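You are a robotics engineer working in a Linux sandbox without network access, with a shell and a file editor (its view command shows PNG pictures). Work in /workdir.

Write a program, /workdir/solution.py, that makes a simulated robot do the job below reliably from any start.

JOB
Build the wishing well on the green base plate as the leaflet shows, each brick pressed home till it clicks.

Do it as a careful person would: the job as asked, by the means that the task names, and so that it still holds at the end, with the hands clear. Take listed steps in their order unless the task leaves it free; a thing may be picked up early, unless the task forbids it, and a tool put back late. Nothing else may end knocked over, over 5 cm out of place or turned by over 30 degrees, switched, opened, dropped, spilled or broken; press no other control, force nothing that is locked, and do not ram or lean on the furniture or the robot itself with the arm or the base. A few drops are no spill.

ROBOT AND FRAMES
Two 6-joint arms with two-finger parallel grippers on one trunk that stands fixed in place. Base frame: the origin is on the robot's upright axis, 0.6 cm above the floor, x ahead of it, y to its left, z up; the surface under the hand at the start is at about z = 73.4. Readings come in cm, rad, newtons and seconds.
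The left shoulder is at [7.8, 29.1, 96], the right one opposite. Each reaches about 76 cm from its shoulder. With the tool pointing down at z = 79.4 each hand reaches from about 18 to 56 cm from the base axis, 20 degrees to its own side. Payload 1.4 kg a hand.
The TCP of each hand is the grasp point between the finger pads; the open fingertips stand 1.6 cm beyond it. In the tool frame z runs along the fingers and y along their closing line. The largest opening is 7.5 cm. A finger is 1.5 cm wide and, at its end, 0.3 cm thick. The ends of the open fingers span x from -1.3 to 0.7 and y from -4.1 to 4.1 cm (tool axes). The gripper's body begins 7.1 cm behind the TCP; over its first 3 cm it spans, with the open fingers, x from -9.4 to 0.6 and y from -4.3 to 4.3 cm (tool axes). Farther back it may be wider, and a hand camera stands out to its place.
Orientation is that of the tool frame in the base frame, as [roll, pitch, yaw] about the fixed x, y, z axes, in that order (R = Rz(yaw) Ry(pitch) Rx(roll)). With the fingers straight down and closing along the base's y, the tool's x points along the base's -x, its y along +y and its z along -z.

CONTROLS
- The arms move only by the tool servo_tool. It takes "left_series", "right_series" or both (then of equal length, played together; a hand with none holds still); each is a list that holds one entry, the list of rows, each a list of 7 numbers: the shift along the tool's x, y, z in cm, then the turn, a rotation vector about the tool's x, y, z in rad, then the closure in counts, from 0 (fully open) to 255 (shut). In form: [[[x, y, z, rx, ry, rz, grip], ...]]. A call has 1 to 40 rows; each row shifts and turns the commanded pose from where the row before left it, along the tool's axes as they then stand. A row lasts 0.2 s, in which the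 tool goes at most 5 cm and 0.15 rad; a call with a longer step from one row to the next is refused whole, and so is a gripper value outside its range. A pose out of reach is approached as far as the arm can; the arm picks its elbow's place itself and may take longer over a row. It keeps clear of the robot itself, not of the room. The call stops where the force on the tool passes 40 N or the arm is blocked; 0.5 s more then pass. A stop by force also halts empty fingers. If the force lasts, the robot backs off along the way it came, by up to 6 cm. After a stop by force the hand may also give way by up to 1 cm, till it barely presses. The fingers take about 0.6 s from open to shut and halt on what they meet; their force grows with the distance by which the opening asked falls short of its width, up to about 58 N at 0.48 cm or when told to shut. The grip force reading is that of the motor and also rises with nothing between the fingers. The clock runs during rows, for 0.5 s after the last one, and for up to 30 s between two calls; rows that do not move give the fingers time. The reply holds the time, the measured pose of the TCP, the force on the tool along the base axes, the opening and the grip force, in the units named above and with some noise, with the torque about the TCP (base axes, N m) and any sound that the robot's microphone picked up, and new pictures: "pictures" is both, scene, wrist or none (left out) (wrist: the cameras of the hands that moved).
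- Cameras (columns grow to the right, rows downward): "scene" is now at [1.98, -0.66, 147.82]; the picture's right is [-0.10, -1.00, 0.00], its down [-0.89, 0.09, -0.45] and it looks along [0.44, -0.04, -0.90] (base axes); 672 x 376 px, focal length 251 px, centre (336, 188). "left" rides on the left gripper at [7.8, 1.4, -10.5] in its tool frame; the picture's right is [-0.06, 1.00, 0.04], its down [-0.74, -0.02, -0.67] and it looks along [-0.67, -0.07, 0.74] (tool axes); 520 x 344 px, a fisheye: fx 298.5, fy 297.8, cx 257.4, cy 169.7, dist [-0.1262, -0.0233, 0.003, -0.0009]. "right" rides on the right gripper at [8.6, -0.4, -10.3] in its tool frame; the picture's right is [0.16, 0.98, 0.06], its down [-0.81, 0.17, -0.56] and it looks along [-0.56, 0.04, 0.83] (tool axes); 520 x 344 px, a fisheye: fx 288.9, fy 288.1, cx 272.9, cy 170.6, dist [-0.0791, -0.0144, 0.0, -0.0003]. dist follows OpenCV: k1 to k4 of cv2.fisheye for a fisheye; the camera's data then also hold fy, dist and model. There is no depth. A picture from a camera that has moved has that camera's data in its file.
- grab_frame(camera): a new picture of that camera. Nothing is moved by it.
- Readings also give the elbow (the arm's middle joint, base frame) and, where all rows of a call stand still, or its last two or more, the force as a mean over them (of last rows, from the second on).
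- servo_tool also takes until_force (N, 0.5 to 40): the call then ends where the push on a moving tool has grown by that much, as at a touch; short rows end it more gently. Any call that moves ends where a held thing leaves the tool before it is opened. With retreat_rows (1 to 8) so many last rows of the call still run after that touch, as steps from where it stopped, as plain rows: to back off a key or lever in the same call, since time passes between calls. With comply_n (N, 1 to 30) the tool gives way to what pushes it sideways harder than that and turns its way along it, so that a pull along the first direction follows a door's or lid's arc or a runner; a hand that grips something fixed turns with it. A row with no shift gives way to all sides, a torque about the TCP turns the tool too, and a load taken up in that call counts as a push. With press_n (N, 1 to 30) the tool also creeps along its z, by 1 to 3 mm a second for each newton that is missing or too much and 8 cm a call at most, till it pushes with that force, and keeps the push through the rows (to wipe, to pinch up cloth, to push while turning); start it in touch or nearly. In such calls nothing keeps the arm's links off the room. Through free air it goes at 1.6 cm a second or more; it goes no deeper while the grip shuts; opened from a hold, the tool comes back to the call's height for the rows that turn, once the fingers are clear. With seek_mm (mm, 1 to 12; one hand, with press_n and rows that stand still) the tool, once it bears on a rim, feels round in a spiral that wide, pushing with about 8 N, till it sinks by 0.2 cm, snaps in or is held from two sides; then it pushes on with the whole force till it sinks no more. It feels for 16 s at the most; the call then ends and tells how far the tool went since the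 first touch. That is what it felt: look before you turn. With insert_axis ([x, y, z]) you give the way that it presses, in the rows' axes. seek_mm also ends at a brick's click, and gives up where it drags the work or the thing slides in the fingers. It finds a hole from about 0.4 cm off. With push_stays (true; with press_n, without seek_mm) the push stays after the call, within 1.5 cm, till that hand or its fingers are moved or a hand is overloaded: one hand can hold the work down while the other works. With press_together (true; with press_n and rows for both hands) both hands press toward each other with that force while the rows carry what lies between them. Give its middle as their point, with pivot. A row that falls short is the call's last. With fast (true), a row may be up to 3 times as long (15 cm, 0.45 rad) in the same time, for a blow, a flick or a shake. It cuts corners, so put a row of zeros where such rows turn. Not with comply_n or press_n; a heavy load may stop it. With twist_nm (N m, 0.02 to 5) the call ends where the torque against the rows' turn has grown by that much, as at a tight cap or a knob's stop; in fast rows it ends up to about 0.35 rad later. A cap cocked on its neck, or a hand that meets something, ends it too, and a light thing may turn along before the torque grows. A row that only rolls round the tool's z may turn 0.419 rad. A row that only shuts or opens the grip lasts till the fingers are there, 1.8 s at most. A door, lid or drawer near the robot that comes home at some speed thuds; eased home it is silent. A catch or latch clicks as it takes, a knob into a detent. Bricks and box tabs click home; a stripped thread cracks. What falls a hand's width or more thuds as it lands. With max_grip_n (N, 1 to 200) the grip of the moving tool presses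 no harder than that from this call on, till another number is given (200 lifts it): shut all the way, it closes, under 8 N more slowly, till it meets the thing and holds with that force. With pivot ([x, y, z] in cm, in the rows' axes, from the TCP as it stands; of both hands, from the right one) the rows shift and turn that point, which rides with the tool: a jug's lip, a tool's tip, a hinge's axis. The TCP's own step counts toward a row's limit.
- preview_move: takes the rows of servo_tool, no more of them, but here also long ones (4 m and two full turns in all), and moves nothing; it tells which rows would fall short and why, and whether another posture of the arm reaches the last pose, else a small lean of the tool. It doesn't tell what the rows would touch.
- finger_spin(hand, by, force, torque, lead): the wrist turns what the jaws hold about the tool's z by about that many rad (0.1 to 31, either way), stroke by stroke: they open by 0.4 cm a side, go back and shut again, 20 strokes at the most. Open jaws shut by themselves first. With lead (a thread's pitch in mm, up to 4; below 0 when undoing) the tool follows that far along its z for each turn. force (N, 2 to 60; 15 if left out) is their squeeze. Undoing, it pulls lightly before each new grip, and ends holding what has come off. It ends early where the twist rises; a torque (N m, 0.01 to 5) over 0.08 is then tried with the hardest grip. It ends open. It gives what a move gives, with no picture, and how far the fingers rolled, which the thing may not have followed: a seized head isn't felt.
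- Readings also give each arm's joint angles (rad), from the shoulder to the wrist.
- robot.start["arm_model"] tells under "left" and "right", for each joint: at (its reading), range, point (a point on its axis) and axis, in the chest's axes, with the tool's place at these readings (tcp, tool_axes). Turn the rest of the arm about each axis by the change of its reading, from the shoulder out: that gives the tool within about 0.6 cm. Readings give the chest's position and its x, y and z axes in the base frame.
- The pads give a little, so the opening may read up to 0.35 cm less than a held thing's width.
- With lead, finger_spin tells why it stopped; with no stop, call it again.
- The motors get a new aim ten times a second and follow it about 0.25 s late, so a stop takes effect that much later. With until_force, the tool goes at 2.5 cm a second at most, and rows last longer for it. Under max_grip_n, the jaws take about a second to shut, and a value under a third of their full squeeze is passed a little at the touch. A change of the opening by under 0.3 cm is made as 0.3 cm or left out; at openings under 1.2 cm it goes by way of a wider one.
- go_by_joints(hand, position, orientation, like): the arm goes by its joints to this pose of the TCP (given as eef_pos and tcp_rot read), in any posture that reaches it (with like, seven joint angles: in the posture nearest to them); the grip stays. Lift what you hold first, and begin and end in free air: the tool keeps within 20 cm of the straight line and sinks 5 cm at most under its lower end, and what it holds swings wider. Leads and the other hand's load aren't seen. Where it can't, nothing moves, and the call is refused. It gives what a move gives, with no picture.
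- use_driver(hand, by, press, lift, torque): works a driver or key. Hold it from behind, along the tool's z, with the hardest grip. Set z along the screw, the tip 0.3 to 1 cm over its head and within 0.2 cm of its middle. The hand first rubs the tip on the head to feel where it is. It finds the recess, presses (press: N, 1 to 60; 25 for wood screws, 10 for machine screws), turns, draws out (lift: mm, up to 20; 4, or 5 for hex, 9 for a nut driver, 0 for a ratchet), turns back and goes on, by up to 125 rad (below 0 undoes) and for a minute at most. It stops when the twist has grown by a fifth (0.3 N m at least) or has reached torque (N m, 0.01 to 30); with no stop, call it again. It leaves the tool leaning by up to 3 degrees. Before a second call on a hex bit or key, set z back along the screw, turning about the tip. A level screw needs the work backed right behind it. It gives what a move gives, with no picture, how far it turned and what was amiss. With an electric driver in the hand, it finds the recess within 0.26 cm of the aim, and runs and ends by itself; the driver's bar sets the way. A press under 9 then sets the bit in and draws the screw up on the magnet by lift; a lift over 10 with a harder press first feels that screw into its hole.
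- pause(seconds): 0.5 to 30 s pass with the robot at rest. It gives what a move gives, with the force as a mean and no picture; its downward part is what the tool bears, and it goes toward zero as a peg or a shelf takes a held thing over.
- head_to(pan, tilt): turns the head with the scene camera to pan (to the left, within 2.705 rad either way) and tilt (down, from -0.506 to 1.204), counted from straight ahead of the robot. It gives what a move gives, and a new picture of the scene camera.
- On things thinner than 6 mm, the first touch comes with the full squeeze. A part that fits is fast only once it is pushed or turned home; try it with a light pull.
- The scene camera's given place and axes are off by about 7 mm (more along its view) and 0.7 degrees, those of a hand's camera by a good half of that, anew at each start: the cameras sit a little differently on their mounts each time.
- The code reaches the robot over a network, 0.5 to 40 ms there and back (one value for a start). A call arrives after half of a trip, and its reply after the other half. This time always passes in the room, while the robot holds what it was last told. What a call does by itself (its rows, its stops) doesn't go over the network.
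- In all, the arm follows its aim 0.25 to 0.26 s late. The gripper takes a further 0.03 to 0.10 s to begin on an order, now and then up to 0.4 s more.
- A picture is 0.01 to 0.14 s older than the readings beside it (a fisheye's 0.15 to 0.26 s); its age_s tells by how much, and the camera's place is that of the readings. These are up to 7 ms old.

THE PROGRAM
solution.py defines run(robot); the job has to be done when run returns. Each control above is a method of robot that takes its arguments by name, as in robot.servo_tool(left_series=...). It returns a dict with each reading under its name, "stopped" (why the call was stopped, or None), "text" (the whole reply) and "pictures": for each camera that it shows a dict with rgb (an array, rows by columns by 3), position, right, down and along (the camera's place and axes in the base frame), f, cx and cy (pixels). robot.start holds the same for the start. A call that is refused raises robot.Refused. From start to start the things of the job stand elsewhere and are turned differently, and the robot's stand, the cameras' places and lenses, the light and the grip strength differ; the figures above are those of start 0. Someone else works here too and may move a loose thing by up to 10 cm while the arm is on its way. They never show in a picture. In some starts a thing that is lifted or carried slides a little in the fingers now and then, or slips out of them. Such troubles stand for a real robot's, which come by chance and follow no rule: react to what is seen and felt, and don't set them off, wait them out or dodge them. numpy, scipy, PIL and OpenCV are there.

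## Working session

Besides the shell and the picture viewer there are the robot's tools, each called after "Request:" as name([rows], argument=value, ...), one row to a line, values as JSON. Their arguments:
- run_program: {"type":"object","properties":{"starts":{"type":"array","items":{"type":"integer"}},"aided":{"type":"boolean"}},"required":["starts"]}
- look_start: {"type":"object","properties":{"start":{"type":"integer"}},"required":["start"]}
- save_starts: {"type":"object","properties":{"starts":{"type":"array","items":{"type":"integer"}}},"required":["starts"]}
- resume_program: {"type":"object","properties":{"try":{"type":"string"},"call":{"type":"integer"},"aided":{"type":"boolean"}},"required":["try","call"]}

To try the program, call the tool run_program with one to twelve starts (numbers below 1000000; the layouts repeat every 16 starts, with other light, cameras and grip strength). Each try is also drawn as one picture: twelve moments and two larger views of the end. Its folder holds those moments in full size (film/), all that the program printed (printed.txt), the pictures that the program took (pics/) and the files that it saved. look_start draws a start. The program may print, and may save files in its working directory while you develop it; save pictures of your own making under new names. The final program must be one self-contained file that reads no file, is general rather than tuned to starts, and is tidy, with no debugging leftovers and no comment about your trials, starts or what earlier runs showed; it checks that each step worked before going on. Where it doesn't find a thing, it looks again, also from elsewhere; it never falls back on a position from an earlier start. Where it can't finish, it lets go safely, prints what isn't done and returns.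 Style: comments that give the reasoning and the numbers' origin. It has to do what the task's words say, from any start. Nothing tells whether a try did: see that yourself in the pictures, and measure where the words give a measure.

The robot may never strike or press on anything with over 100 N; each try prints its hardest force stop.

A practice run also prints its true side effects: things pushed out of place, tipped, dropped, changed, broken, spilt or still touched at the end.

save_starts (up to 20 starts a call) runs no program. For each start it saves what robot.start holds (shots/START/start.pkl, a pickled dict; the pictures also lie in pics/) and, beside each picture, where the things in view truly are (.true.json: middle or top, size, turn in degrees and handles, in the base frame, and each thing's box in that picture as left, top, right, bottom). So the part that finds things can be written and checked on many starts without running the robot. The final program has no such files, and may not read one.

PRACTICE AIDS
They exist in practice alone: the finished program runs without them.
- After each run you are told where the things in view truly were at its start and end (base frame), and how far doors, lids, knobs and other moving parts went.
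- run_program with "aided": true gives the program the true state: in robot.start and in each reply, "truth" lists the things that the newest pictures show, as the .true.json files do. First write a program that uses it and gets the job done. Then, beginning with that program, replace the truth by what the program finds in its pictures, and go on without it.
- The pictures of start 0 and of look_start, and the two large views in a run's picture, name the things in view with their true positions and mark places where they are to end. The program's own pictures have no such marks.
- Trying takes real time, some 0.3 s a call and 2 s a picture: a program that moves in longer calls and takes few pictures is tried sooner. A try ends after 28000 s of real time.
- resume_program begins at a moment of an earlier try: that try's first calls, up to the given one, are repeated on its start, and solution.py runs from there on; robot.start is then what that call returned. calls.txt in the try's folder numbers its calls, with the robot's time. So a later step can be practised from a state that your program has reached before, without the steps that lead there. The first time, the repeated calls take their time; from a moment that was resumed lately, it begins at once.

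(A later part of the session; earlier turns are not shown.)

```bash
cd /workdir; wc -l src/*.py; cat src/pb_build.py
```

```text
    93 src/dev.py
    17 src/hook_drill.py
    20 src/hook_drop.py
    70 src/lib0.py
    40 src/lib1.py
    91 src/lib2.py
   122 src/p1_geometry.py
   186 src/p2_shapes.py
   367 src/p3_vision.py
    59 src/p4_kinematics.py
    92 src/p5_survey.py
   169 src/p6_arm.py
   214 src/p7_find.py
    65 src/p8_plan.py
   269 src/p9_site.py
   243 src/pa_choose.py
   556 src/pb_build.py
    64 src/rec.py
  2737 total
# --------------------------------------------------------------------------------------
# Building
# --------------------------------------------------------------------------------------

BEARING_DOWN = 3.0  # N; enough to find the studs, and little enough to slide on them
# Pressing forces (N). The arm bends under load and cocks a brick that it holds, so the hardest
# presses are left to the fingertips, under which the brick is free to lie flat. Calls stop at 40.
PRESSES_HELD, PRESSES_FREE = (9, 16, 23), (13, 25, 36)
# Ways to search the table: the camera's distance, pictures in a row, and the hand's turn.
SEARCHES = ((28, 5, 0.0), (22, 7, 0.8), (24, 6, -0.8))
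DRAW = 1.6  # a base plate too far off is drawn nearer by this; twice, that is still well under 5 cm


def clicked(arm):
    """A brick clicks as it goes home, and pops if it comes loose again."""
    return arm.sounds.count("click") > arm.sounds.count("pop")


class Builder:
    def __init__(self, robot):
        self.robot, self.site = robot, Site(robot)
        self.planner = Planner(self.site)
        self.to_do = list(LEAFLET)
        self.pending = None  # the move whose brick has touched its studs, but is not yet home
        self.presses = 0  # how often that brick has been pressed from above
        self.searches = 0  # how often the brick that is due has been searched for
        self.draws = 0  # how often the base plate has been drawn nearer
        self.last_seen = self.origin = None  # its last known place, and its pose when it was taken

    # ---- Finding and taking a brick ----

    def find(self, kind):
        """The loose bricks of a kind. A missing one is looked for, each time from elsewhere."""
        site, tray = self.site, self.site.tray

        def known(match=0.0):
            return [brick for brick in site.stock if brick.kind is kind and brick.match > match]

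        needed = sum(entry[1] is kind for entry in self.to_do)
        if site.astray is not kind:
            site.astray = None
        if len(known()) < needed:
            distance, count, turn = SEARCHES[self.searches % len(SEARCHES)]
            site.astray = kind if self.searches else site.astray
            self.searches += 1
            goal = len(known(CLEAR_MATCH)) + needed - len(known())
            hx, hy = tray.half
            points = [apply(tray.frame, [x, y, 0])
                      for x in (-hx - 4, -4, hx - 6) for y in np.linspace(-hy - 4, hy + 6, count)]
            points.sort(key=lambda point: norm(point - self.last_seen))
            first = [np.r_[self.last_seen[:2], tray.frame[2, 3]], site.plate[:3, 3]]
            site.sweep(first + points, distance, turn, lambda: len(known(CLEAR_MATCH)) >= goal)
        if not known():
            raise Trouble(f"no {kind.name} is to be seen")
        # The set has no spares, so any beyond those still needed are chance patterns.
        bricks = sorted(known(), key=lambda brick: -brick.match)[:needed]
        return [brick for brick in bricks if site.on_plate(brick.middle)] or bricks

    def look_at(self, arm, brick, T):
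        """Hovers over the pose T and looks whether the brick is still there, and what is by it."""
        self.last_seen, arm.gap = brick.middle, 6.0
        back = 2.2 * brick.kind.long * T[:2, 0]  # else its near end would be outside the picture
        self.site.travel(arm, shift(*back, 5.5) @ T)
        self.site.scan(arm.look(), brick.middle)
        log("  hover", [(b.kind.name, round(b.match, 2), round(tilt_of(b.pose) / DEG), (b.middle - brick.middle).round(1)) for b in self.site.dbg])
        if self.site.on_plate(brick.middle) and brick in self.site.stock:
            self.site.stock.remove(brick)  # among built-in bricks, only a fresh sight will do
        for other in self.site.stock:
            if other.kind is brick.kind and norm(other.middle - brick.middle) < 3:
                return other
        raise Trouble(f"the {brick.kind.name} is not where it was")

    def refine(self, arm, brick, reach, height_spread):
        """Measures a loose brick's pose again from close by."""
        view = arm.look()
        seen = refitted(view, brick, reach, height_spread)
        log("  refine", fmt(offset(brick.pose, seen.pose)), "%.2f" % seen.match)
        needed = FAINT_MATCH * view.shows(brick.kind, inv(view.camera) @ seen.pose)
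        if seen.match < needed or abs(seen.bottom - brick.bottom) > 1:
            self.site.stock.remove(brick)
            raise Trouble(f"the {brick.kind.name} has moved")
        brick.pose = seen.pose

    def straddle(self, arm, brick, grasp):
        """Lowers the open fingers round the brick, measuring it anew on the way."""
        hold = tip_corners(brick.pose @ grasp.T)[:, 2].min() - brick.bottom
        depth = brick.top - brick.bottom - hold
        self.site.travel(arm, raised(approach(brick, grasp), depth + 1))
        self.refine(arm, brick, 2, 0.3)
        T = approach(brick, grasp)
        arm.settle(raised(T, depth + 0.3))
        # Pictures leave the height 2 mm open, so for a low hold the tips feel for the ground.
        feel = hold < 0.33
        touched = arm.sink(raised(T, -1.8 * feel))
        above = tip_corners(arm.pose)[:, 2].min() - brick.bottom
        log("  ground" if feel else "  down", "%.2f F %.1f" % (above, arm.support), touched)
        if touched and above > max(0.5, hold + 0.3):
            raise Trouble("the fingers came down on something")
        if feel:
            brick.pose = raised(brick.pose, max(above, -0.2))
        self.refine(arm, brick, 1.2, 0.02 if feel else 0.1)
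        brick.pose = raised(brick.pose, 0.07 * feel)  # what the arm bends under that touch
        T = approach(brick, grasp)
        for _ in range(5):
            arm.settle(T)
            miss = (arm.pose - T)[:3, 3]
            if norm(miss[:2]) < 0.2 and abs(miss[2]) < (0.07 if feel else 0.12):
                break
        arm.play([arm.angles(T)])  # joints that are left wound up slip on as the fingers shut

    def close_on(self, kind, grasp):
        """Shuts the fingers, which have to halt at a brick's width."""
        grasp.arm.grip(0)
        if not 2.8 < grasp.arm.opening < 3.3 + abs(grasp.skew) / 15:
            self.let_go(grasp.arm)
            raise Trouble(f"the fingers did not get hold of the {kind.name}")

    def pick(self, move, seats):
        """Takes the brick up. Returns the move as it is after a close look at the brick."""
        arm, site = move.grasp.arm, self.site
        self.planner.failures.append(approach(move.brick, move.grasp))
        brick = self.look_at(arm, move.brick, approach(move.brick, move.grasp))
        self.planner.failures.pop()
        move = self.planner.choose([brick], seats, arm)
        if move.brick is None:
            raise Trouble(f"the {brick.kind.name} needs another plan")
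        grasp, kind, obstacles = move.grasp, brick.kind, site.obstacles(brick)
        log("  grasp", arm.name, grasp.tilt, grasp.skew, "cost %.1f" % move.cost, "seat" if move.spot is None else move.spot[:3, 3])
        self.planner.failures.append(approach(brick, grasp))
        # The room beside the brick is shared evenly between it and its neighbours.
        room = obstacles.gap(approach(brick, grasp), hand_balls(arm, 2 * PITCH))
        arm.gap = 2 * PITCH + np.clip(room, 0.7, 1.8) + abs(grasp.skew) / 30
        self.straddle(arm, brick, grasp)
        site.stock.remove(brick)
        self.close_on(kind, grasp)
        # Closing has centred the brick between the fingers and squared it to them.
        slack = offset(arm.pose, approach(brick, grasp)) * [1, 0, 1, 0, 1, 0]
        log("  shut", fmt(slack), arm.opening)
        arm.load = Brick(kind, nudge(slack) @ inv(grasp.T))
        self.origin = arm.pose @ arm.load.pose
        arm.move(raised(arm.pose, 3))
        self.see_load(arm, arm.look())
        self.planner.failures.pop()
        return move

    def see_load(self, arm, view, others=()):
        """Measures how the brick sits in the fingers; it may have slid or tipped."""
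        kind, before = arm.load.kind, arm.load.pose
        if arm.opening < 2.7:
            raise Trouble(f"the {kind.name} has slipped from the fingers")
        pads, to_camera = shift(0, 0, TIP_Z - 0.5), inv(arm.mount)

        def fitted(T, spread):
            T, gain = view.fit(alone(kind), T,
                               lambda T: offset(pads, arm.mount @ T @ inv(before) @ pads) / spread,
                               view.hand + list(others))
            # A hard shadow on its top can look like a tip, so a turn counts against a pose.
            doubt = 1 + 1.5 * norm(offset(before, arm.mount @ T)[3:])
            return gain * view.search(alone(kind), T, 0, view.hand)[0] / doubt, T

        tries = []
        for angle in np.array([0, -7, 7, -15, 15, -25, 25]) * DEG:
            tipped = pads @ pose(rot_y(angle)) @ inv(pads) @ before
            match, T = view.search(alone(kind), to_camera @ tipped, 0.9, view.hand)
            tries.append((match - 0.3 * abs(angle), T))
        score, T = fitted(to_camera @ before, [0.3, 0.1, 0.12, 0.02, 0.015, 0.05])
        choices = [(1.15 * score, T)]  # another pose has to be clearly better than the old one
        for _, T in ranked(tries)[-2:]:
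            if norm(offset(choices[0][1], best(tries)[1])) > 0.15:
                choices.append(fitted(T, [0.3, 0.1, 0.4, 0.02, 0.15, 0.05]))
        arm.load.pose = arm.mount @ right_row(view, kind, best(choices)[1], others)
        self.note = "%s m%.2f%s" % (fmt(offset(pads, arm.load.pose @ inv(before) @ pads)), view.search(alone(kind), best(choices)[1], 0, view.hand)[0], " SLID" * (best(choices) is not choices[0]))
        self.dbg = [(round(s / score, 2), fmt(offset(pads, arm.mount @ T @ inv(before) @ pads))) for s, T in choices]
        if not others: log("  load", self.note)

    def let_go(self, arm):
        """Opens and lifts the hand. Fingers that jam between studs come free as they shut and
        open again a little higher."""
        if not arm.gap:  # let go under load, a brick may spring away
            arm.push(0.5 * UP, tool_tip(arm.pose))
        arm.load, gap = None, arm.gap or np.clip(arm.opening + 1, LOOSE, WIDEST)
        for _ in range(4):
            arm.grip(gap)
            if arm.opening > 3.6:
                arm.move(raised(arm.pose, 4.5), pace=1.5)
                return
            log("   JAMMED", arm.opening)
            arm.settle(raised(arm.pose, 0.4), free=False)
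            arm.grip(0)
        raise Trouble("the fingers do not open")

    def set_down(self, arm, spot):
        """Sets the brick down loose, at about that pose. If the way down is blocked there, it
        goes back to where it was taken."""
        load = arm.load
        for spot in (spot, self.origin):
            T, self.last_seen = spot @ inv(load.pose), spot[:3, 3]
            self.site.travel(arm, raised(T, 2.5))
            arm.sink(raised(T, -2))
            log("  set down", fmt(offset(spot, arm.pose @ load.pose)))
            if (arm.pose - T)[2, 3] < 1.2:
                break
            self.planner.failures += [T, T]
        if tilt_of(spot) < 10 * DEG:  # else it tips over, and has to be looked for
            self.site.stock.append(Brick(load.kind, levelled(arm.pose @ load.pose)))
        self.let_go(arm)

    def drag(self, arm, T, way):
        """Draws a thing along the ground, with the shut fingertips on its top (the tool at T).

        Returns the shift that the hand has made."""
        arm.gap = 0
        arm.move(raised(T, 1.5))
        arm.sink(raised(T, -1.6))
        start = arm.pose
        for share in np.linspace(0, 1, int(norm(way) / 2.1) + 2):
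            arm.push(-2.5 * UP, tool_tip(arm.pose), arm.angles(shift(*way * share) @ start))
        gone = shift(*(arm.pose - start)[:2, 3], 0)
        log("  raked", way, (start - T)[:3, 3], (arm.pose - start)[:3, 3])
        arm.move(raised(arm.pose, 3))
        return gone

    def rake(self, brick):
        """Draws a brick to where it can be grasped."""
        arm, T, way = self.planner.rake(brick)
        seen = self.look_at(arm, brick, raised(T, -1))
        seen.pose = self.drag(arm, shift(*seen.middle - brick.middle) @ T, way) @ seen.pose

    def draw_plate(self, way):
        """Draws the base plate along by what stands highest on it."""
        site = self.site
        top = max((apply(site.plate @ T, kind.top * UP) for kind, T, _ in site.well),
                  key=lambda point: point[2] - point[0] / 100)
        arm, T = self.planner.touch(top, site.obstacles())
        if arm is None:
            raise Trouble("no hand gets at the base plate")
        site.travel(arm, raised(T, 3))
        site.track(arm.look(), ())
        self.draws += 1
        site.plate, site.vouched = self.drag(arm, T, way) @ site.plate, False
        arm.gap = WIDEST
        site.relocate(arm)

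    # ---- Seating it ----

    def neighbours(self, seat):
        """(direction, height) of the bricks that a seat touches at its sides."""
        beside = []
        for other, T, _ in self.site.well:
            if abs((T - seat)[2, 3]) < 0.1 and norm((T - seat)[:2, 3]) < 2.9 * PITCH:
                corners = apply(inv(seat) @ T, other.corners)[:, :2]
                beside.append((np.sign(corners).mean(0), other.height))
        return beside

    def measure(self, arm, seat):
        """The step from the seat to the held brick, both seen in one picture, and the line of
        sight to it, scaled to a height of 1."""
        site, view = self.site, arm.look()
        site.track(view, moved(inv(arm.mount) @ arm.load.pose, alone(arm.load.kind)))
        self.see_load(arm, view, moved(inv(view.camera) @ site.plate, site.well))
        miss = offset(site.plate @ seat, arm.pose @ arm.load.pose)
        sight = miss[:3] - (inv(site.plate @ seat) @ view.camera)[:3, 3]
        log("   miss", fmt(miss), "hand", self.note)
        return miss, sight / sight[2]

    def at_rest(self, seat, place, sight, lowest):
        """Where a brick most likely is that something bears over its seat.

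        A picture tells a direction to half a millimetre and a distance three times worse. So
        the brick is put where on the line of sight it can rest: caught by the studs (down to
        the lowest height), on top of them, on a neighbour, or stuck between two."""
        beside, options = self.neighbours(seat), [(6, place)]
        for level in [*np.arange(STUD_H, lowest - 0.02, -0.03), *(height for _, height in beside)]:
            spot = place + sight * (level - place[2])
            faults = [max(spot[:2] @ way, 0) for way, height in beside if height > level]
            faults.append(min((max(-spot[:2] @ way, 0) for way, height in beside
                               if height == level), default=0))
            faults.append(norm(spot[:2]) if level < STUD_H else 0.08)
            options.append((((level - place[2]) / 0.13) ** 2 + (norm(faults) / 0.05) ** 2, spot))
        return cheapest(options)[1]

    def slide(self, arm, seat, miss, stuck):
        """Slides the brick back by its miss, and a little more, while it bears on the studs.

        Friction makes the joints miss by a millimetre, and the studs allow half of that. But
        once they have caught the brick, the loose base plate just goes along with it. If it
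        has been stuck, it goes farther, and along one row of studs and then the other."""
        goal, start = self.site.plate @ seat, arm.pose
        back = -miss[:2] * ((1, 1), (0, 1), (1, 0))[stuck]
        way = goal[:3, :2] @ back / (norm(back) + 1e-6)
        q = arm.angles(goal @ shift(*miss[:2] + back, miss[2]) @ inv(goal @ nudge(miss)) @ start)
        point = (start @ arm.load.pose)[:3, 3]
        for sideways in (0.4, 0.8, 1.2, 1.7, 2.3, 3):
            arm.push(sideways * way - BEARING_DOWN * UP, point, q, pace=0.3)
            gone = ((arm.pose - start) @ arm.load.pose)[:3, 3]
            if gone @ way > norm(back) + 0.12 + 0.08 * stuck or gone[2] < -0.25:
                break
        log("   slide", stuck, sideways, (goal[:3, :3].T @ gone * 10).round(1))

    def press(self, arm, point, forces):
        """Presses down harder and harder till it clicks, and eases off again.

        Then a held brick is let go before the load is gone: the unbending arm would prise it up."""
        self.dbg = start, heard = arm.pose, len(arm.sounds)
        for force in forces:
            arm.push(-force * UP, point, pace=0.9, still=1)
            if clicked(arm):
                break
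        log("   press", force, arm.sounds[heard:], ((arm.pose - start)[:3, 3] * 10).round(1))
        arm.push(-0.3 * force * UP, point, pace=2.5)
        arm.gap = LOOSE if arm.load and clicked(arm) else 0
        arm.push(-UP, point, pace=1.5)

    def berth(self, seat):
        """A brick comes down this far from its seat, so as to miss the neighbours' edges."""
        return -0.3 * sum((way for way, _ in self.neighbours(seat)), np.zeros(2))

    def tool_over(self, arm, seat, height):
        return self.site.plate @ seat @ shift(*self.berth(seat), height) @ inv(arm.load.pose)

    def bring_over(self, arm, seat):
        """Carries the brick to just over its seat, correcting by what the pictures show."""
        shoulder = max((height for _, height in self.neighbours(seat)), default=0)
        summit = max(kind.top + (T - seat)[2, 3] for kind, T, _ in self.site.well)
        for _ in range(3):
            self.site.travel(arm, self.tool_over(arm, seat, summit + 1.6))
            if norm(self.measure(arm, seat)[0][:2]) < 1.2:
                break
        for _ in range(5):
            arm.settle(self.tool_over(arm, seat, shoulder + 0.85))
            self.measure(arm, seat)
            left = offset(self.tool_over(arm, seat, 0) @ arm.load.pose, arm.pose @ arm.load.pose)
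            if norm(left[:2]) < 0.35 and norm(left[3:]) < 2.5 * DEG:
                return
        raise Trouble(f"the {arm.load.kind.name} does not come to rest over its seat")

    def feel_for_studs(self, arm, seat):
        """Lowers the held brick, and slides it till the studs catch it.

        A picture hardly tells a near miss from a catch, so it has to stay put through a slide."""
        kind, slid, stuck, place = arm.load.kind, False, 0, 9 * UP
        for _ in range(12):
            if place[2] > STUD_H + 0.01:
                arm.sink(self.tool_over(arm, seat, 0))
            arm.push(-BEARING_DOWN * UP, (arm.pose @ arm.load.pose)[:3, 3])
            miss, sight = self.measure(arm, seat)
            before, place = place, self.at_rest(seat, miss[:3], sight, 0.26)
            log("    rests", (place * 10).round(1))
            stuck = stuck + 1 if norm(place - before) < 0.07 else 0
            square = norm(place[:2]) < 0.15 and abs(miss[5]) < 0.04 / kind.half[0] ** 0.4
            caught = place[2] < STUD_H - 0.01 and (stuck > 1 or square and place[2] > 0.2)
            if clicked(arm) or slid and caught:
                return
            if norm(place[:2]) > 0.7 or norm(miss[3:5]) > 6 * DEG or stuck > 2:
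                arm.move(raised(arm.pose, 1), self.tool_over(arm, seat, place[2] + 0.8))
                self.measure(arm, seat)
                place = 9 * UP
            else:  # from a neighbour's top it has to go to its berth first
                aside = self.berth(seat) * (place[2] > STUD_H + 0.2)
                self.slide(arm, seat, np.r_[place[:2] - aside, place[2], miss[3:]], stuck)
                slid = True
        raise Trouble(f"the {kind.name} does not find its studs")

    def put_on(self, move):
        """Seats the held brick, presses it and lets go."""
        arm, self.pending = move.grasp.arm, None
        self.feel_for_studs(arm, move.seat)
        self.pending = move
        if arm.load.kind is not TILE:  # it is so low that the fingers would jam between the studs
            self.press(arm, (arm.pose @ arm.load.pose)[:3, 3], PRESSES_HELD)
        self.let_go(arm)

    def see_seat(self, arm, kind, seat):
        """The step from a seat to the brick that stands on it. None if there is none."""
        site, view = self.site, arm.look()
        site.track(view, moved(inv(view.camera) @ site.plate @ seat, alone(kind)))
        plate = inv(view.camera) @ site.plate
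        well = moved(plate, site.well)
        match, T = view.search(alone(kind), plate @ seat @ shift(0, 0, 0.15), 0.6)
        prior = near_to(plate @ seat, [0.2, 0.2, 0.3, 0.05, 0.05, 0.05])
        T = right_row(view, kind, view.fit(alone(kind), T, prior, view.hand + well)[0], well)
        miss = offset(plate @ seat, T)
        sight = miss[:3] - inv(plate @ seat)[:3, 3]
        self.dbg = miss[2]
        miss[:3] = self.at_rest(seat, miss[:3], sight / sight[2], 0)
        log("   check", fmt(miss), "rawz %.1f" % (self.dbg * 10), "m%.2f" % match, arm.sounds)
        aside = max(norm(miss[:2]), 0.1)  # the farther off, the more easily edges match by chance
        return miss if match > 0.2 + aside / 2 and aside < 0.6 and miss[2] > -0.3 else None

    def press_on_top(self, arm, point):
        """Presses on a point with the lower corner of the shut fingertips."""
        corners = tip_corners(arm.pose)
        share = np.clip(0.5 + (corners[0, 2] - corners[1, 2]) / 0.25, 0.1, 0.9)
        T = shift(*point - (1 - share) * corners[0] - share * corners[1]) @ arm.pose
        if arm.gap:
            arm.grip(0)
        arm.move(raised(T, 1.2))
        arm.sink(raised(T, -1.2))
        self.press(arm, apply(arm.pose @ inv(T), point), PRESSES_FREE)
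        arm.move(raised(arm.pose, 2.5))

    def make_sure(self):
        """The pending brick has to look home and to have clicked.

        Till then it is pressed from above where it stands highest. A long one takes more force
        than the arm may give, so it goes down end by end. One that will not sink is seated anew."""
        site, move = self.site, self.pending
        grasp, seat, arm, kind = move.grasp, move.seat, move.grasp.arm, move.brick.kind
        rounds = 6 if kind.long else 4
        for count in range(rounds + 1):
            above = raised(site.plate @ seat @ grasp.T, 4.5)
            if norm((arm.pose - above)[:3, 3]) > 2.5:
                site.travel(arm, above)
            miss = self.see_seat(arm, kind, seat)
            if miss is None:
                site.lost = clicked(arm)  # then it cannot have gone, so the view must be wrong
                if not site.lost:
                    self.pending, self.last_seen = None, (site.plate @ seat)[:3, 3]
                    site.stock.append(Brick(kind, raised(site.plate @ seat, STUD_H)))
                raise Trouble(f"the {kind.name} is not on its seat")
            # Clicks at the same moment are heard as one, so after pops the last sound decides.
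            heard = clicked(arm) or (arm.sounds[-1:] == ["click"] and self.presses > 1)
            askew = norm(miss[3:5]) > 5 * DEG or abs(miss[5]) > 3 * DEG
            aside, proud = norm(miss[:2]), miss[2]
            if aside < 0.2 and proud < 0.2 and (heard or self.presses > 11 and not askew):
                if not heard:
                    print(f"The {kind.name} sits flush, but no click was heard.")
                site.well.append((kind, seat, len(site.well)))
                self.to_do = [entry for entry in self.to_do if norm((entry[2] - seat)[:3, 3]) > 0.1]
                self.pending, self.searches, site.vouched = None, 0, False
                self.planner.forgive_seats()
                return
            if aside > 0.15 or proud > 0.5 or count >= rounds / 2 and (askew or proud > 0.25):
                break
            if count == rounds:
                raise Trouble(f"the {kind.name} does not click")
            spot = np.clip(np.array([-miss[4], miss[3]]) / (3 * DEG), -0.55, 0.55)
            if kind.long:
                spot[0] = 3.0 * (-1) ** count
            elif kind is SLOPE:
                spot[0] = -0.45
            self.press_on_top(arm, apply(site.plate @ seat, [*spot, proud + kind.top]))
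            self.presses += 1
        log("  REGRASP")
        T, arm.gap = levelled(site.plate @ seat @ nudge(miss)) @ grasp.T, LOOSE
        arm.move(raised(T, kind.top + 0.5))
        arm.sink(T)
        self.close_on(kind, grasp)
        arm.load = Brick(kind, inv(grasp.T))
        self.put_on(move)

    # ---- The whole job ----

    def advance(self):
        """Makes one move toward the next brick of the leaflet."""
        if self.pending:
            self.make_sure()
            return
        step, kind, _ = self.to_do[0]
        seats = [seat for s, k, seat in self.to_do if (s, k) == (step, kind)]
        bricks, middle = self.find(kind), self.site.plate[:3, 3]
        nearer = rot_z(bearing(self.site.nearest_arm(middle), middle)) @ [-DRAW, 0, 0]
        if self.draws < 2 and self.planner.eased_by(nearer, bricks, seats):
            self.draw_plate(nearer)
            return
        move = self.planner.choose(bricks, seats)
        log("STEP", step, kind.name, "t=%.0f" % self.robot.last["time_s"], "cost %.1f" % move.cost, move.brick and move.brick.middle)
        if move.brick is None:
            self.rake(min(bricks, key=lambda brick: brick.middle[0]))
            return
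        arm = move.grasp.arm
        move = self.pick(move, seats)
        if move.seat is None:
            self.set_down(arm, move.spot)
            return
        self.planner.failures.append(self.site.plate @ move.seat @ move.grasp.T)
        self.bring_over(arm, move.seat)
        arm.sounds, self.presses = [], 0
        self.put_on(move)
        self.planner.failures.pop()

    def recover(self):
        """Empties the hands, gently, and lifts them clear. A brick that has touched its studs is
        left there, since it may hold fast and would take the loose base plate along."""
        site = self.site
        site.astray = self.to_do[0][1] if self.to_do else None
        for arm in site.working[:]:
            arm.regain_aim()
            if arm.load and self.pending:
                self.let_go(arm)
            elif arm.load:
                arm.grip(0)
                if arm.opening < 1.5:
                    arm.load, self.last_seen = None, tool_tip(arm.pose)
            if site.tray and tool_tip(arm.pose)[2] < site.plate[2, 3] + 16:
                arm.move(raised(arm.pose, 3.5))
            if site.lost:
                site.relocate(arm)
            if arm.load:
                tool = inv(arm.load.pose)
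                ways = self.planner.set_downs(arm.load.kind, arm, tool, site.obstacles())
                self.set_down(arm, cheapest([(0 if site.lost else np.inf, self.origin), *ways])[1])
        if site.lost:
            site.overlook()
            site.relocate(site.nearest_arm(site.plate[:3, 3]))
        if site.lost:
            raise Trouble("the base plate is not to be made out")

    def persist(self, action, done, tries):
        """Repeats an action till its purpose is served, putting things right after a mishap."""
        reasons, tidy = ["it took too many moves"], True
        for _ in range(tries):
            try:
                if not tidy:
                    self.recover()
                tidy = True
                action()
                if done():
                    return
            except (Trouble, self.robot.Refused) as trouble:
                reasons.append(str(trouble))
                log("TROUBLE", trouble)
                tidy = False
                if reasons.count(str(trouble)) > 4:
                    break
        with suppress(Trouble, self.robot.Refused):
            self.recover()
        raise Trouble(reasons[-1])

    def take_stock(self):
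        site = self.site
        hx, side = site.tray.half[0], site.working[0].side
        self.planner.face_plate()
        self.last_seen = site.plate[:3, 3]
        site.sweep([apply(site.tray.frame, [x, y * side, 0])
                    for y in (28, 0, -28) for x in (1 - hx, hx - 9)[::1 if y else -1]], 29)
        log("stock", sorted(b.kind.name for b in site.stock))

    def build(self):
        try:
            self.persist(self.site.get_bearings, lambda: True, 4)
            self.persist(self.take_stock, lambda: True, 3)
            while self.to_do:
                left = len(self.to_do)
                self.persist(self.advance, lambda: len(self.to_do) < left, 20)
            print("The wishing well is built.")
        except Trouble as trouble:
            print(f"Stopped, since {trouble}. Not built in:",
                  ", ".join(f"{kind.name} (step {step})" for step, kind, _ in self.to_do))
        for arm in self.site.working[:]:
            with suppress(Trouble):
                self.persist(lambda: self.site.park(arm), lambda: True, 3)


def run(robot):
    Builder(robot).build()
```

```bash
cd /workdir; cat src/p6_arm.py; cat src/rec.py; cat mk.sh
```

```text
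# --------------------------------------------------------------------------------------
# Moving an arm
# --------------------------------------------------------------------------------------

# Each joint acts as a spring toward its aim (N cm per rad, from the force readings under
# load), and its friction stops it about this short of the aim (rad).
STIFFNESS = np.array([8000, 8000, 8000, 1000, 1000, 1000])
FRICTION = np.array([0.0027, 0.0062, 0.0032, 0.0023, 0.003, 0.003])
WIDEST = 7.5  # the fingers' opening


class Trouble(Exception):
    """A step has not worked out. It may be tried again after a new look."""


def tool_tip(T):
    return apply(T, [0, 0, TIP_Z])


def bearing(arm, point):
    x, y, _ = point - arm_base(arm.side)
    return np.arctan2(y, x)


class Arm:
    """One arm. Its poses are true ones, as far as the joints' bias is known."""

    def __init__(self, robot, name, side):
        self.robot, self.name, self.side = robot, name, side
        self.bias = np.zeros(6)  # the true angles less the read ones
        self.sag = np.zeros(6)  # how far the joints rest from their aim, friction apart
        self.gap = WIDEST  # the opening that the next move asks for
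        self.load = None  # the brick in the fingers, with its pose in the tool's frame
        self.sounds = []
        self.read(robot.start)
        self.aim, self.adrift = self.stated, False
        picture = robot.start["pictures"][name]
        self.lens = Lens(picture)
        self.stated_mount = self.mount = inv(self.stated) @ camera_pose(picture)

    def read(self, reply):
        turn = Rotation.from_euler("xyz", reply[self.name + "_tcp_rot"])
        self.stated = pose(turn.as_matrix(), reply[self.name + "_eef_pos"])
        self.q = posture(self.side, self.stated)
        self.opening = reply[self.name + "_opening"]
        self.support = reply[self.name + "_contact_force"][2]
        self.sounds += re.findall("click|pop", str(reply.get("heard")))

    @property
    def pose(self):
        return tool_pose(self.side, self.q + self.bias)

    def angles(self, T):
        """What the joints read with the tool truly at T."""
        return posture(self.side, T) - self.bias

    def leeway(self, T):
        q = posture(self.side, T)
        return min(leeway(q), leeway(q - self.bias))

    def play(self, postures=(), pace=2.0, still=0, pictures="none"):
        """Moves the aim through these joint angles at that pace (cm a row), then waits."""
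        closure, rows, aims = int(round(255 * (1 - self.gap / WIDEST))), [], [self.aim]
        for q in postures:
            start = posture(self.side, aims[-1])
            end = np.clip(q + self.sag, LOWEST - 0.03, HIGHEST + 0.03)
            step = offset(aims[-1], tool_pose(self.side, end))
            count = int(max(norm(step[:3]) / pace, norm(step[3:]) / 0.12)) + 1
            aims += [tool_pose(self.side, q) for q in np.linspace(start, end, count + 1)[1:]]
        aims += [aims[-1]] * still
        for before, after in zip(aims, aims[1:]):
            rows.append([*map(float, offset(before, after)), closure])
        for first in range(0, len(rows), 40):
            part = rows[first:first + 40]
            reply = self.robot.servo_tool(**{self.name + "_series": [part]}, pictures=pictures)
            self.read(reply)
            self.aim = aims[first + len(part)]
            fell_short = re.search("out of reach|would meet", reply["text"])
            if reply["stopped"] or fell_short:
                self.aim = self.stated
                self.adrift = "now the measured" not in reply["text"]
                raise Trouble(f"the {self.name} arm stopped ({reply['stopped'] or fell_short[0]})")
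        return reply

    def regain_aim(self):
        """Rows count from the last aim, which a broken-off call leaves unknown: this sets it."""
        if self.adrift:
            self.aim = raised(self.stated, 0.5)
            angles = Rotation.from_matrix(self.aim[:3, :3]).as_euler("xyz")
            with suppress(self.robot.Refused):
                self.read(self.robot.go_by_joints(hand=self.name, position=self.aim[:3, 3].tolist(),
                                                  orientation=angles.tolist()))
                self.adrift = False

    def learn_sag(self, before):
        """After a move through free air: what friction does not explain of the lag is sag."""
        lag = posture(self.side, self.aim) - self.q - self.sag
        friction = np.where(np.abs(self.q - before) > 0.003, np.sign(self.q - before) * FRICTION,
                            np.clip(lag, -FRICTION, FRICTION))
        self.sag = self.sag + 0.3 * np.clip(lag - friction, -0.015, 0.015)

    def move(self, *path, pace=2.0):
        """Goes straight from pose to pose, and ends in free air."""
        postures, before = [], self.q
        start = tool_pose(self.side, posture(self.side, self.aim) - self.sag + self.bias)
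        for A, B in zip((start,) + path, path):
            step = offset(A, B)
            shares = np.linspace(0, 1, int(norm(step[:3]) / pace * 1.1) + 2)[1:]
            postures += [self.angles(A @ nudge(step * share)) for share in shares]
        self.play(postures, pace)
        self.learn_sag(([before] + postures)[-2])

    def settle(self, T, free=True):
        """Makes a short, exact move: each joint aims beyond its goal by what friction takes."""
        before, goal = self.q, self.angles(T)
        self.play([goal + np.clip(3 * (goal - before), -FRICTION, FRICTION)], pace=0.9)
        if free:
            self.learn_sag(before)

    def sink(self, T):
        """Lowers the tool to T in steps that press with a few newtons at the most.

        Returns whether something bore it on the way. Friction alone can hold the arm back or
        show as a force, so it takes both signs together."""
        step = 0.7
        for _ in range(14):
            before = self.pose[2, 3] - T[2, 3]
            self.settle(raised(T, max(before - step, 0.7 - step)), free=False)
            left = self.pose[2, 3] - T[2, 3]
            if left < 0.2:
                break
            if before - left < max(min(step, before) - 0.3, 0.1):
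                if self.support > 2.4 or step - (before - left) > 1.3:
                    return True
                step += 0.3
        return False

    def push(self, force, point, q=None, pace=0.6, still=0):
        """Winds the joints' springs up from the angles q, so that the point pushes with just
        that force. Aiming straight beyond it would also push sideways, on so soft a wrist."""
        wrench = np.r_[force, np.cross(point - self.pose[:3, 3], force)]
        torques = jacobian(self.side, self.q + self.bias).T @ wrench
        self.play([(self.q if q is None else q) + torques / STIFFNESS], pace, still)

    def grip(self, gap):
        self.gap = gap
        self.play(still=1)

    def look(self):
        """A picture with the arm at rest."""
        picture = self.play(still=1, pictures="wrist")["pictures"][self.name]
        hand = moved(inv(self.mount), finger_parts(self.opening) + [(PALM, np.eye(4), "palm")])
        return View(picture, self.lens, self.pose @ self.mount, hand)

    def find_mount(self, view):
        """Finds where the camera truly sits from the dark fingers in its picture."""
        bright = cv2.GaussianBlur(view.rgb, (0, 0), 1).max(2)
        rows, cols = np.array(bright.shape) // 5
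        dark = bright < cv2.threshold(bright[rows:-rows, cols:-cols], 0, 1, cv2.THRESH_OTSU)[0]
        fingers, tool = finger_parts(self.opening), inv(self.stated_mount)

        def prior(T):
            return offset(self.stated_mount, inv(T)) / [0.5, 0.5, 0.7, 0.005, 0.005, 0.005]

        palm = [(PALM, tool, "palm")]
        tool = view.fit_outline(fingers, tool, dark & ~green_mask(view), prior, palm)
        return inv(view.fit(fingers, tool, prior, palm)[0])



# ---- development recorder (not part of the final program) ----
import pickle as _pk, time as _tm, traceback as _tb
np.set_printoptions(precision=2,suppress=True,linewidth=200)
_LOG=open('exp.txt','w'); _R=None
def log(*a): print('%3d'%(_R.n if _R else 0),*a,file=_LOG,flush=True)
def fmt(d): return '[%4.1f %4.1f %4.1f|%4.1f %4.1f %4.1f]'%(*d[:3]*10,*np.degrees(d[3:]))
class _Rec:
    def __init__(s, robot):
        s._r=robot; s.start=robot.start; s.Refused=robot.Refused; s.n=0; s.last=robot.start
        s.f=open('log.pkl','wb'); s.put('start',{},robot.start)
    def put(s,name,k,o):
        o=dict(o); o['pictures']={c:{**p,'rgb':cv2.imencode('.png',np.asarray(p['rgb']))[1]} for c,p in (o.get('pictures') or {}).items()}
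        _pk.dump((s.n,name,k,o),s.f); s.f.flush()
    def __getattr__(s,name):
        fn=getattr(s._r,name)
        def call(**k):
            o=fn(**k); s.n+=1; s.put(name,k,o); s.last=o
            x=[l for l in o['text'].split('\n') if l and not l.startswith(('left_','right_','chest','head','time_s','left joints','right joints','stops so'))]
            if x or o['stopped']: log('      !',o['stopped'] or '',' | '.join(x)[:300])
            return o
        return call
_ST=open('state.pkl','wb')
_look=Arm.look
def _look2(self):
    v=_look(self); S=globals().get('_S')
    if S: _pk.dump(dict(n=_R.n,arm=self.name,bias=self.bias,mount=self.mount,plate=S.plate,tray=S.tray and (S.tray.frame,S.tray.half),well=[(k.name,T) for k,T,_ in S.well],stock=[(b.kind.name,b.pose) for b in S.stock],load=self.load and (self.load.kind.name,self.load.pose)),_ST); _ST.flush()
    return v
Arm.look=_look2
_init=Site.__init__
def _init2(self,robot): globals()['_S']=self; _init(self,robot)
Site.__init__=_init2
import io as _io, base64 as _b64
_KINDS={k.name:k for k in globals().values() if isinstance(k,Kind)}
class _P(_pk.Pickler):
    def persistent_id(s,o):
        if isinstance(o,Kind): return ('kind',o.name)
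        if isinstance(o,_Rec): return ('robot',0)
        if isinstance(o,type) and globals().get(o.__name__) is o and o.__module__==__name__: return ('type',o.__name__)
        if isinstance(o,Lens): return ('lens',_pk.dumps({**o.__dict__,'tables':{}}))
class _U(_pk.Unpickler):
    def persistent_load(s,p):
        if p[0]=='lens':
            l=Lens.__new__(Lens); l.__dict__=_pk.loads(p[1]); return l
        return _KINDS[p[1]] if p[0]=='kind' else _R if p[0]=='robot' else globals()[p[1]]
_SN=open('snaps.pkl','wb')
_adv=Builder.advance
def _adv2(self):
    b=_io.BytesIO(); _P(b).dump(self); _pk.dump((_R.n,b.getvalue()),_SN); _SN.flush()
    if _R.n>_LIMIT: raise SystemExit
    return _adv(self)
Builder.advance=_adv2
_VERB=0; _RESUME=None; _LIMIT=1400; _DONE=set()
_run=run
def run(robot):
    global _R,_S
    _R=_Rec(robot); t=_tm.time()
    with suppress(SystemExit):
      if _RESUME:
        _R.n=_RESUME[0]; B=_U(_io.BytesIO(_b64.b64decode(_RESUME[1]))).load(); _S=B.site
        Site.get_bearings=Builder.take_stock=lambda self: None
        B.build()
      else: _run(_R)
    log('END sim %.0f s cpu %.0f s real %.0f s'%(_R.last['time_s'],_tm.process_time(),_tm.time()-t))
cd /workdir; cat src/p[1-9a-z]_*.py src/rec.py > solution.py; python -c "
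import ast;ast.parse(open('solution.py').read())"; python -m pyflakes solution.py 2>/dev/null | head
```

```bash
cd /workdir; grep -n "" runs/030_start147/exp.txt | awk -F: '{print}' | sed -n '1,2000p' | grep -n "STEP" | head -40; 
```

```text
24:24: 35 STEP 2 blue tile t=182 cost 5.6 [ 41.18 -30.77  74.51]
43:43: 77 STEP 3 grey 2x6 brick t=254 cost 1.7 [ 27.79 -46.71  75.13]
69:69:162 STEP 3 grey 2x6 brick t=361 cost 2.7 [42.31 12.18 75.18]
97:97:261 STEP 4 grey 2x2 brick t=481 cost 1.3 [ 43.75 -15.77  74.58]
115:115:299 STEP 4 grey 2x2 brick t=524 cost 1.3 [36.48 10.14 75.85]
138:138:352 STEP 5 white round brick t=580 cost 0.0 [ 40.79 -39.13  75.29]
158:158:398 STEP 5 white round brick t=631 cost 1.3 [51.25 20.69 74.77]
176:176:433 STEP 6 pink round brick t=682 cost 0.0 [ 47.01 -33.29  75.46]
194:194:472 STEP 6 pink round brick t=737 cost 0.0 [ 32.01 -17.17  80.38]
212:212:509 STEP 6 pink round brick t=782 cost 0.0 [ 32.04 -17.17  80.41]
216:216:514 STEP 6 pink round brick t=791 cost 71.3 [ 28.51 -22.17  78.98]
222:222:524 STEP 6 pink round brick t=830 cost 70.2 [ 28.47 -22.2   79.26]
228:228:534 STEP 6 pink round brick t=848 cost 67.3 [ 28.47 -22.19  79.28]
234:234:543 STEP 6 pink round brick t=873 cost 71.2 [ 28.46 -22.13  79.22]
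240:240:552 STEP 6 pink round brick t=895 cost 71.4 [ 28.49 -22.03  79.19]
```

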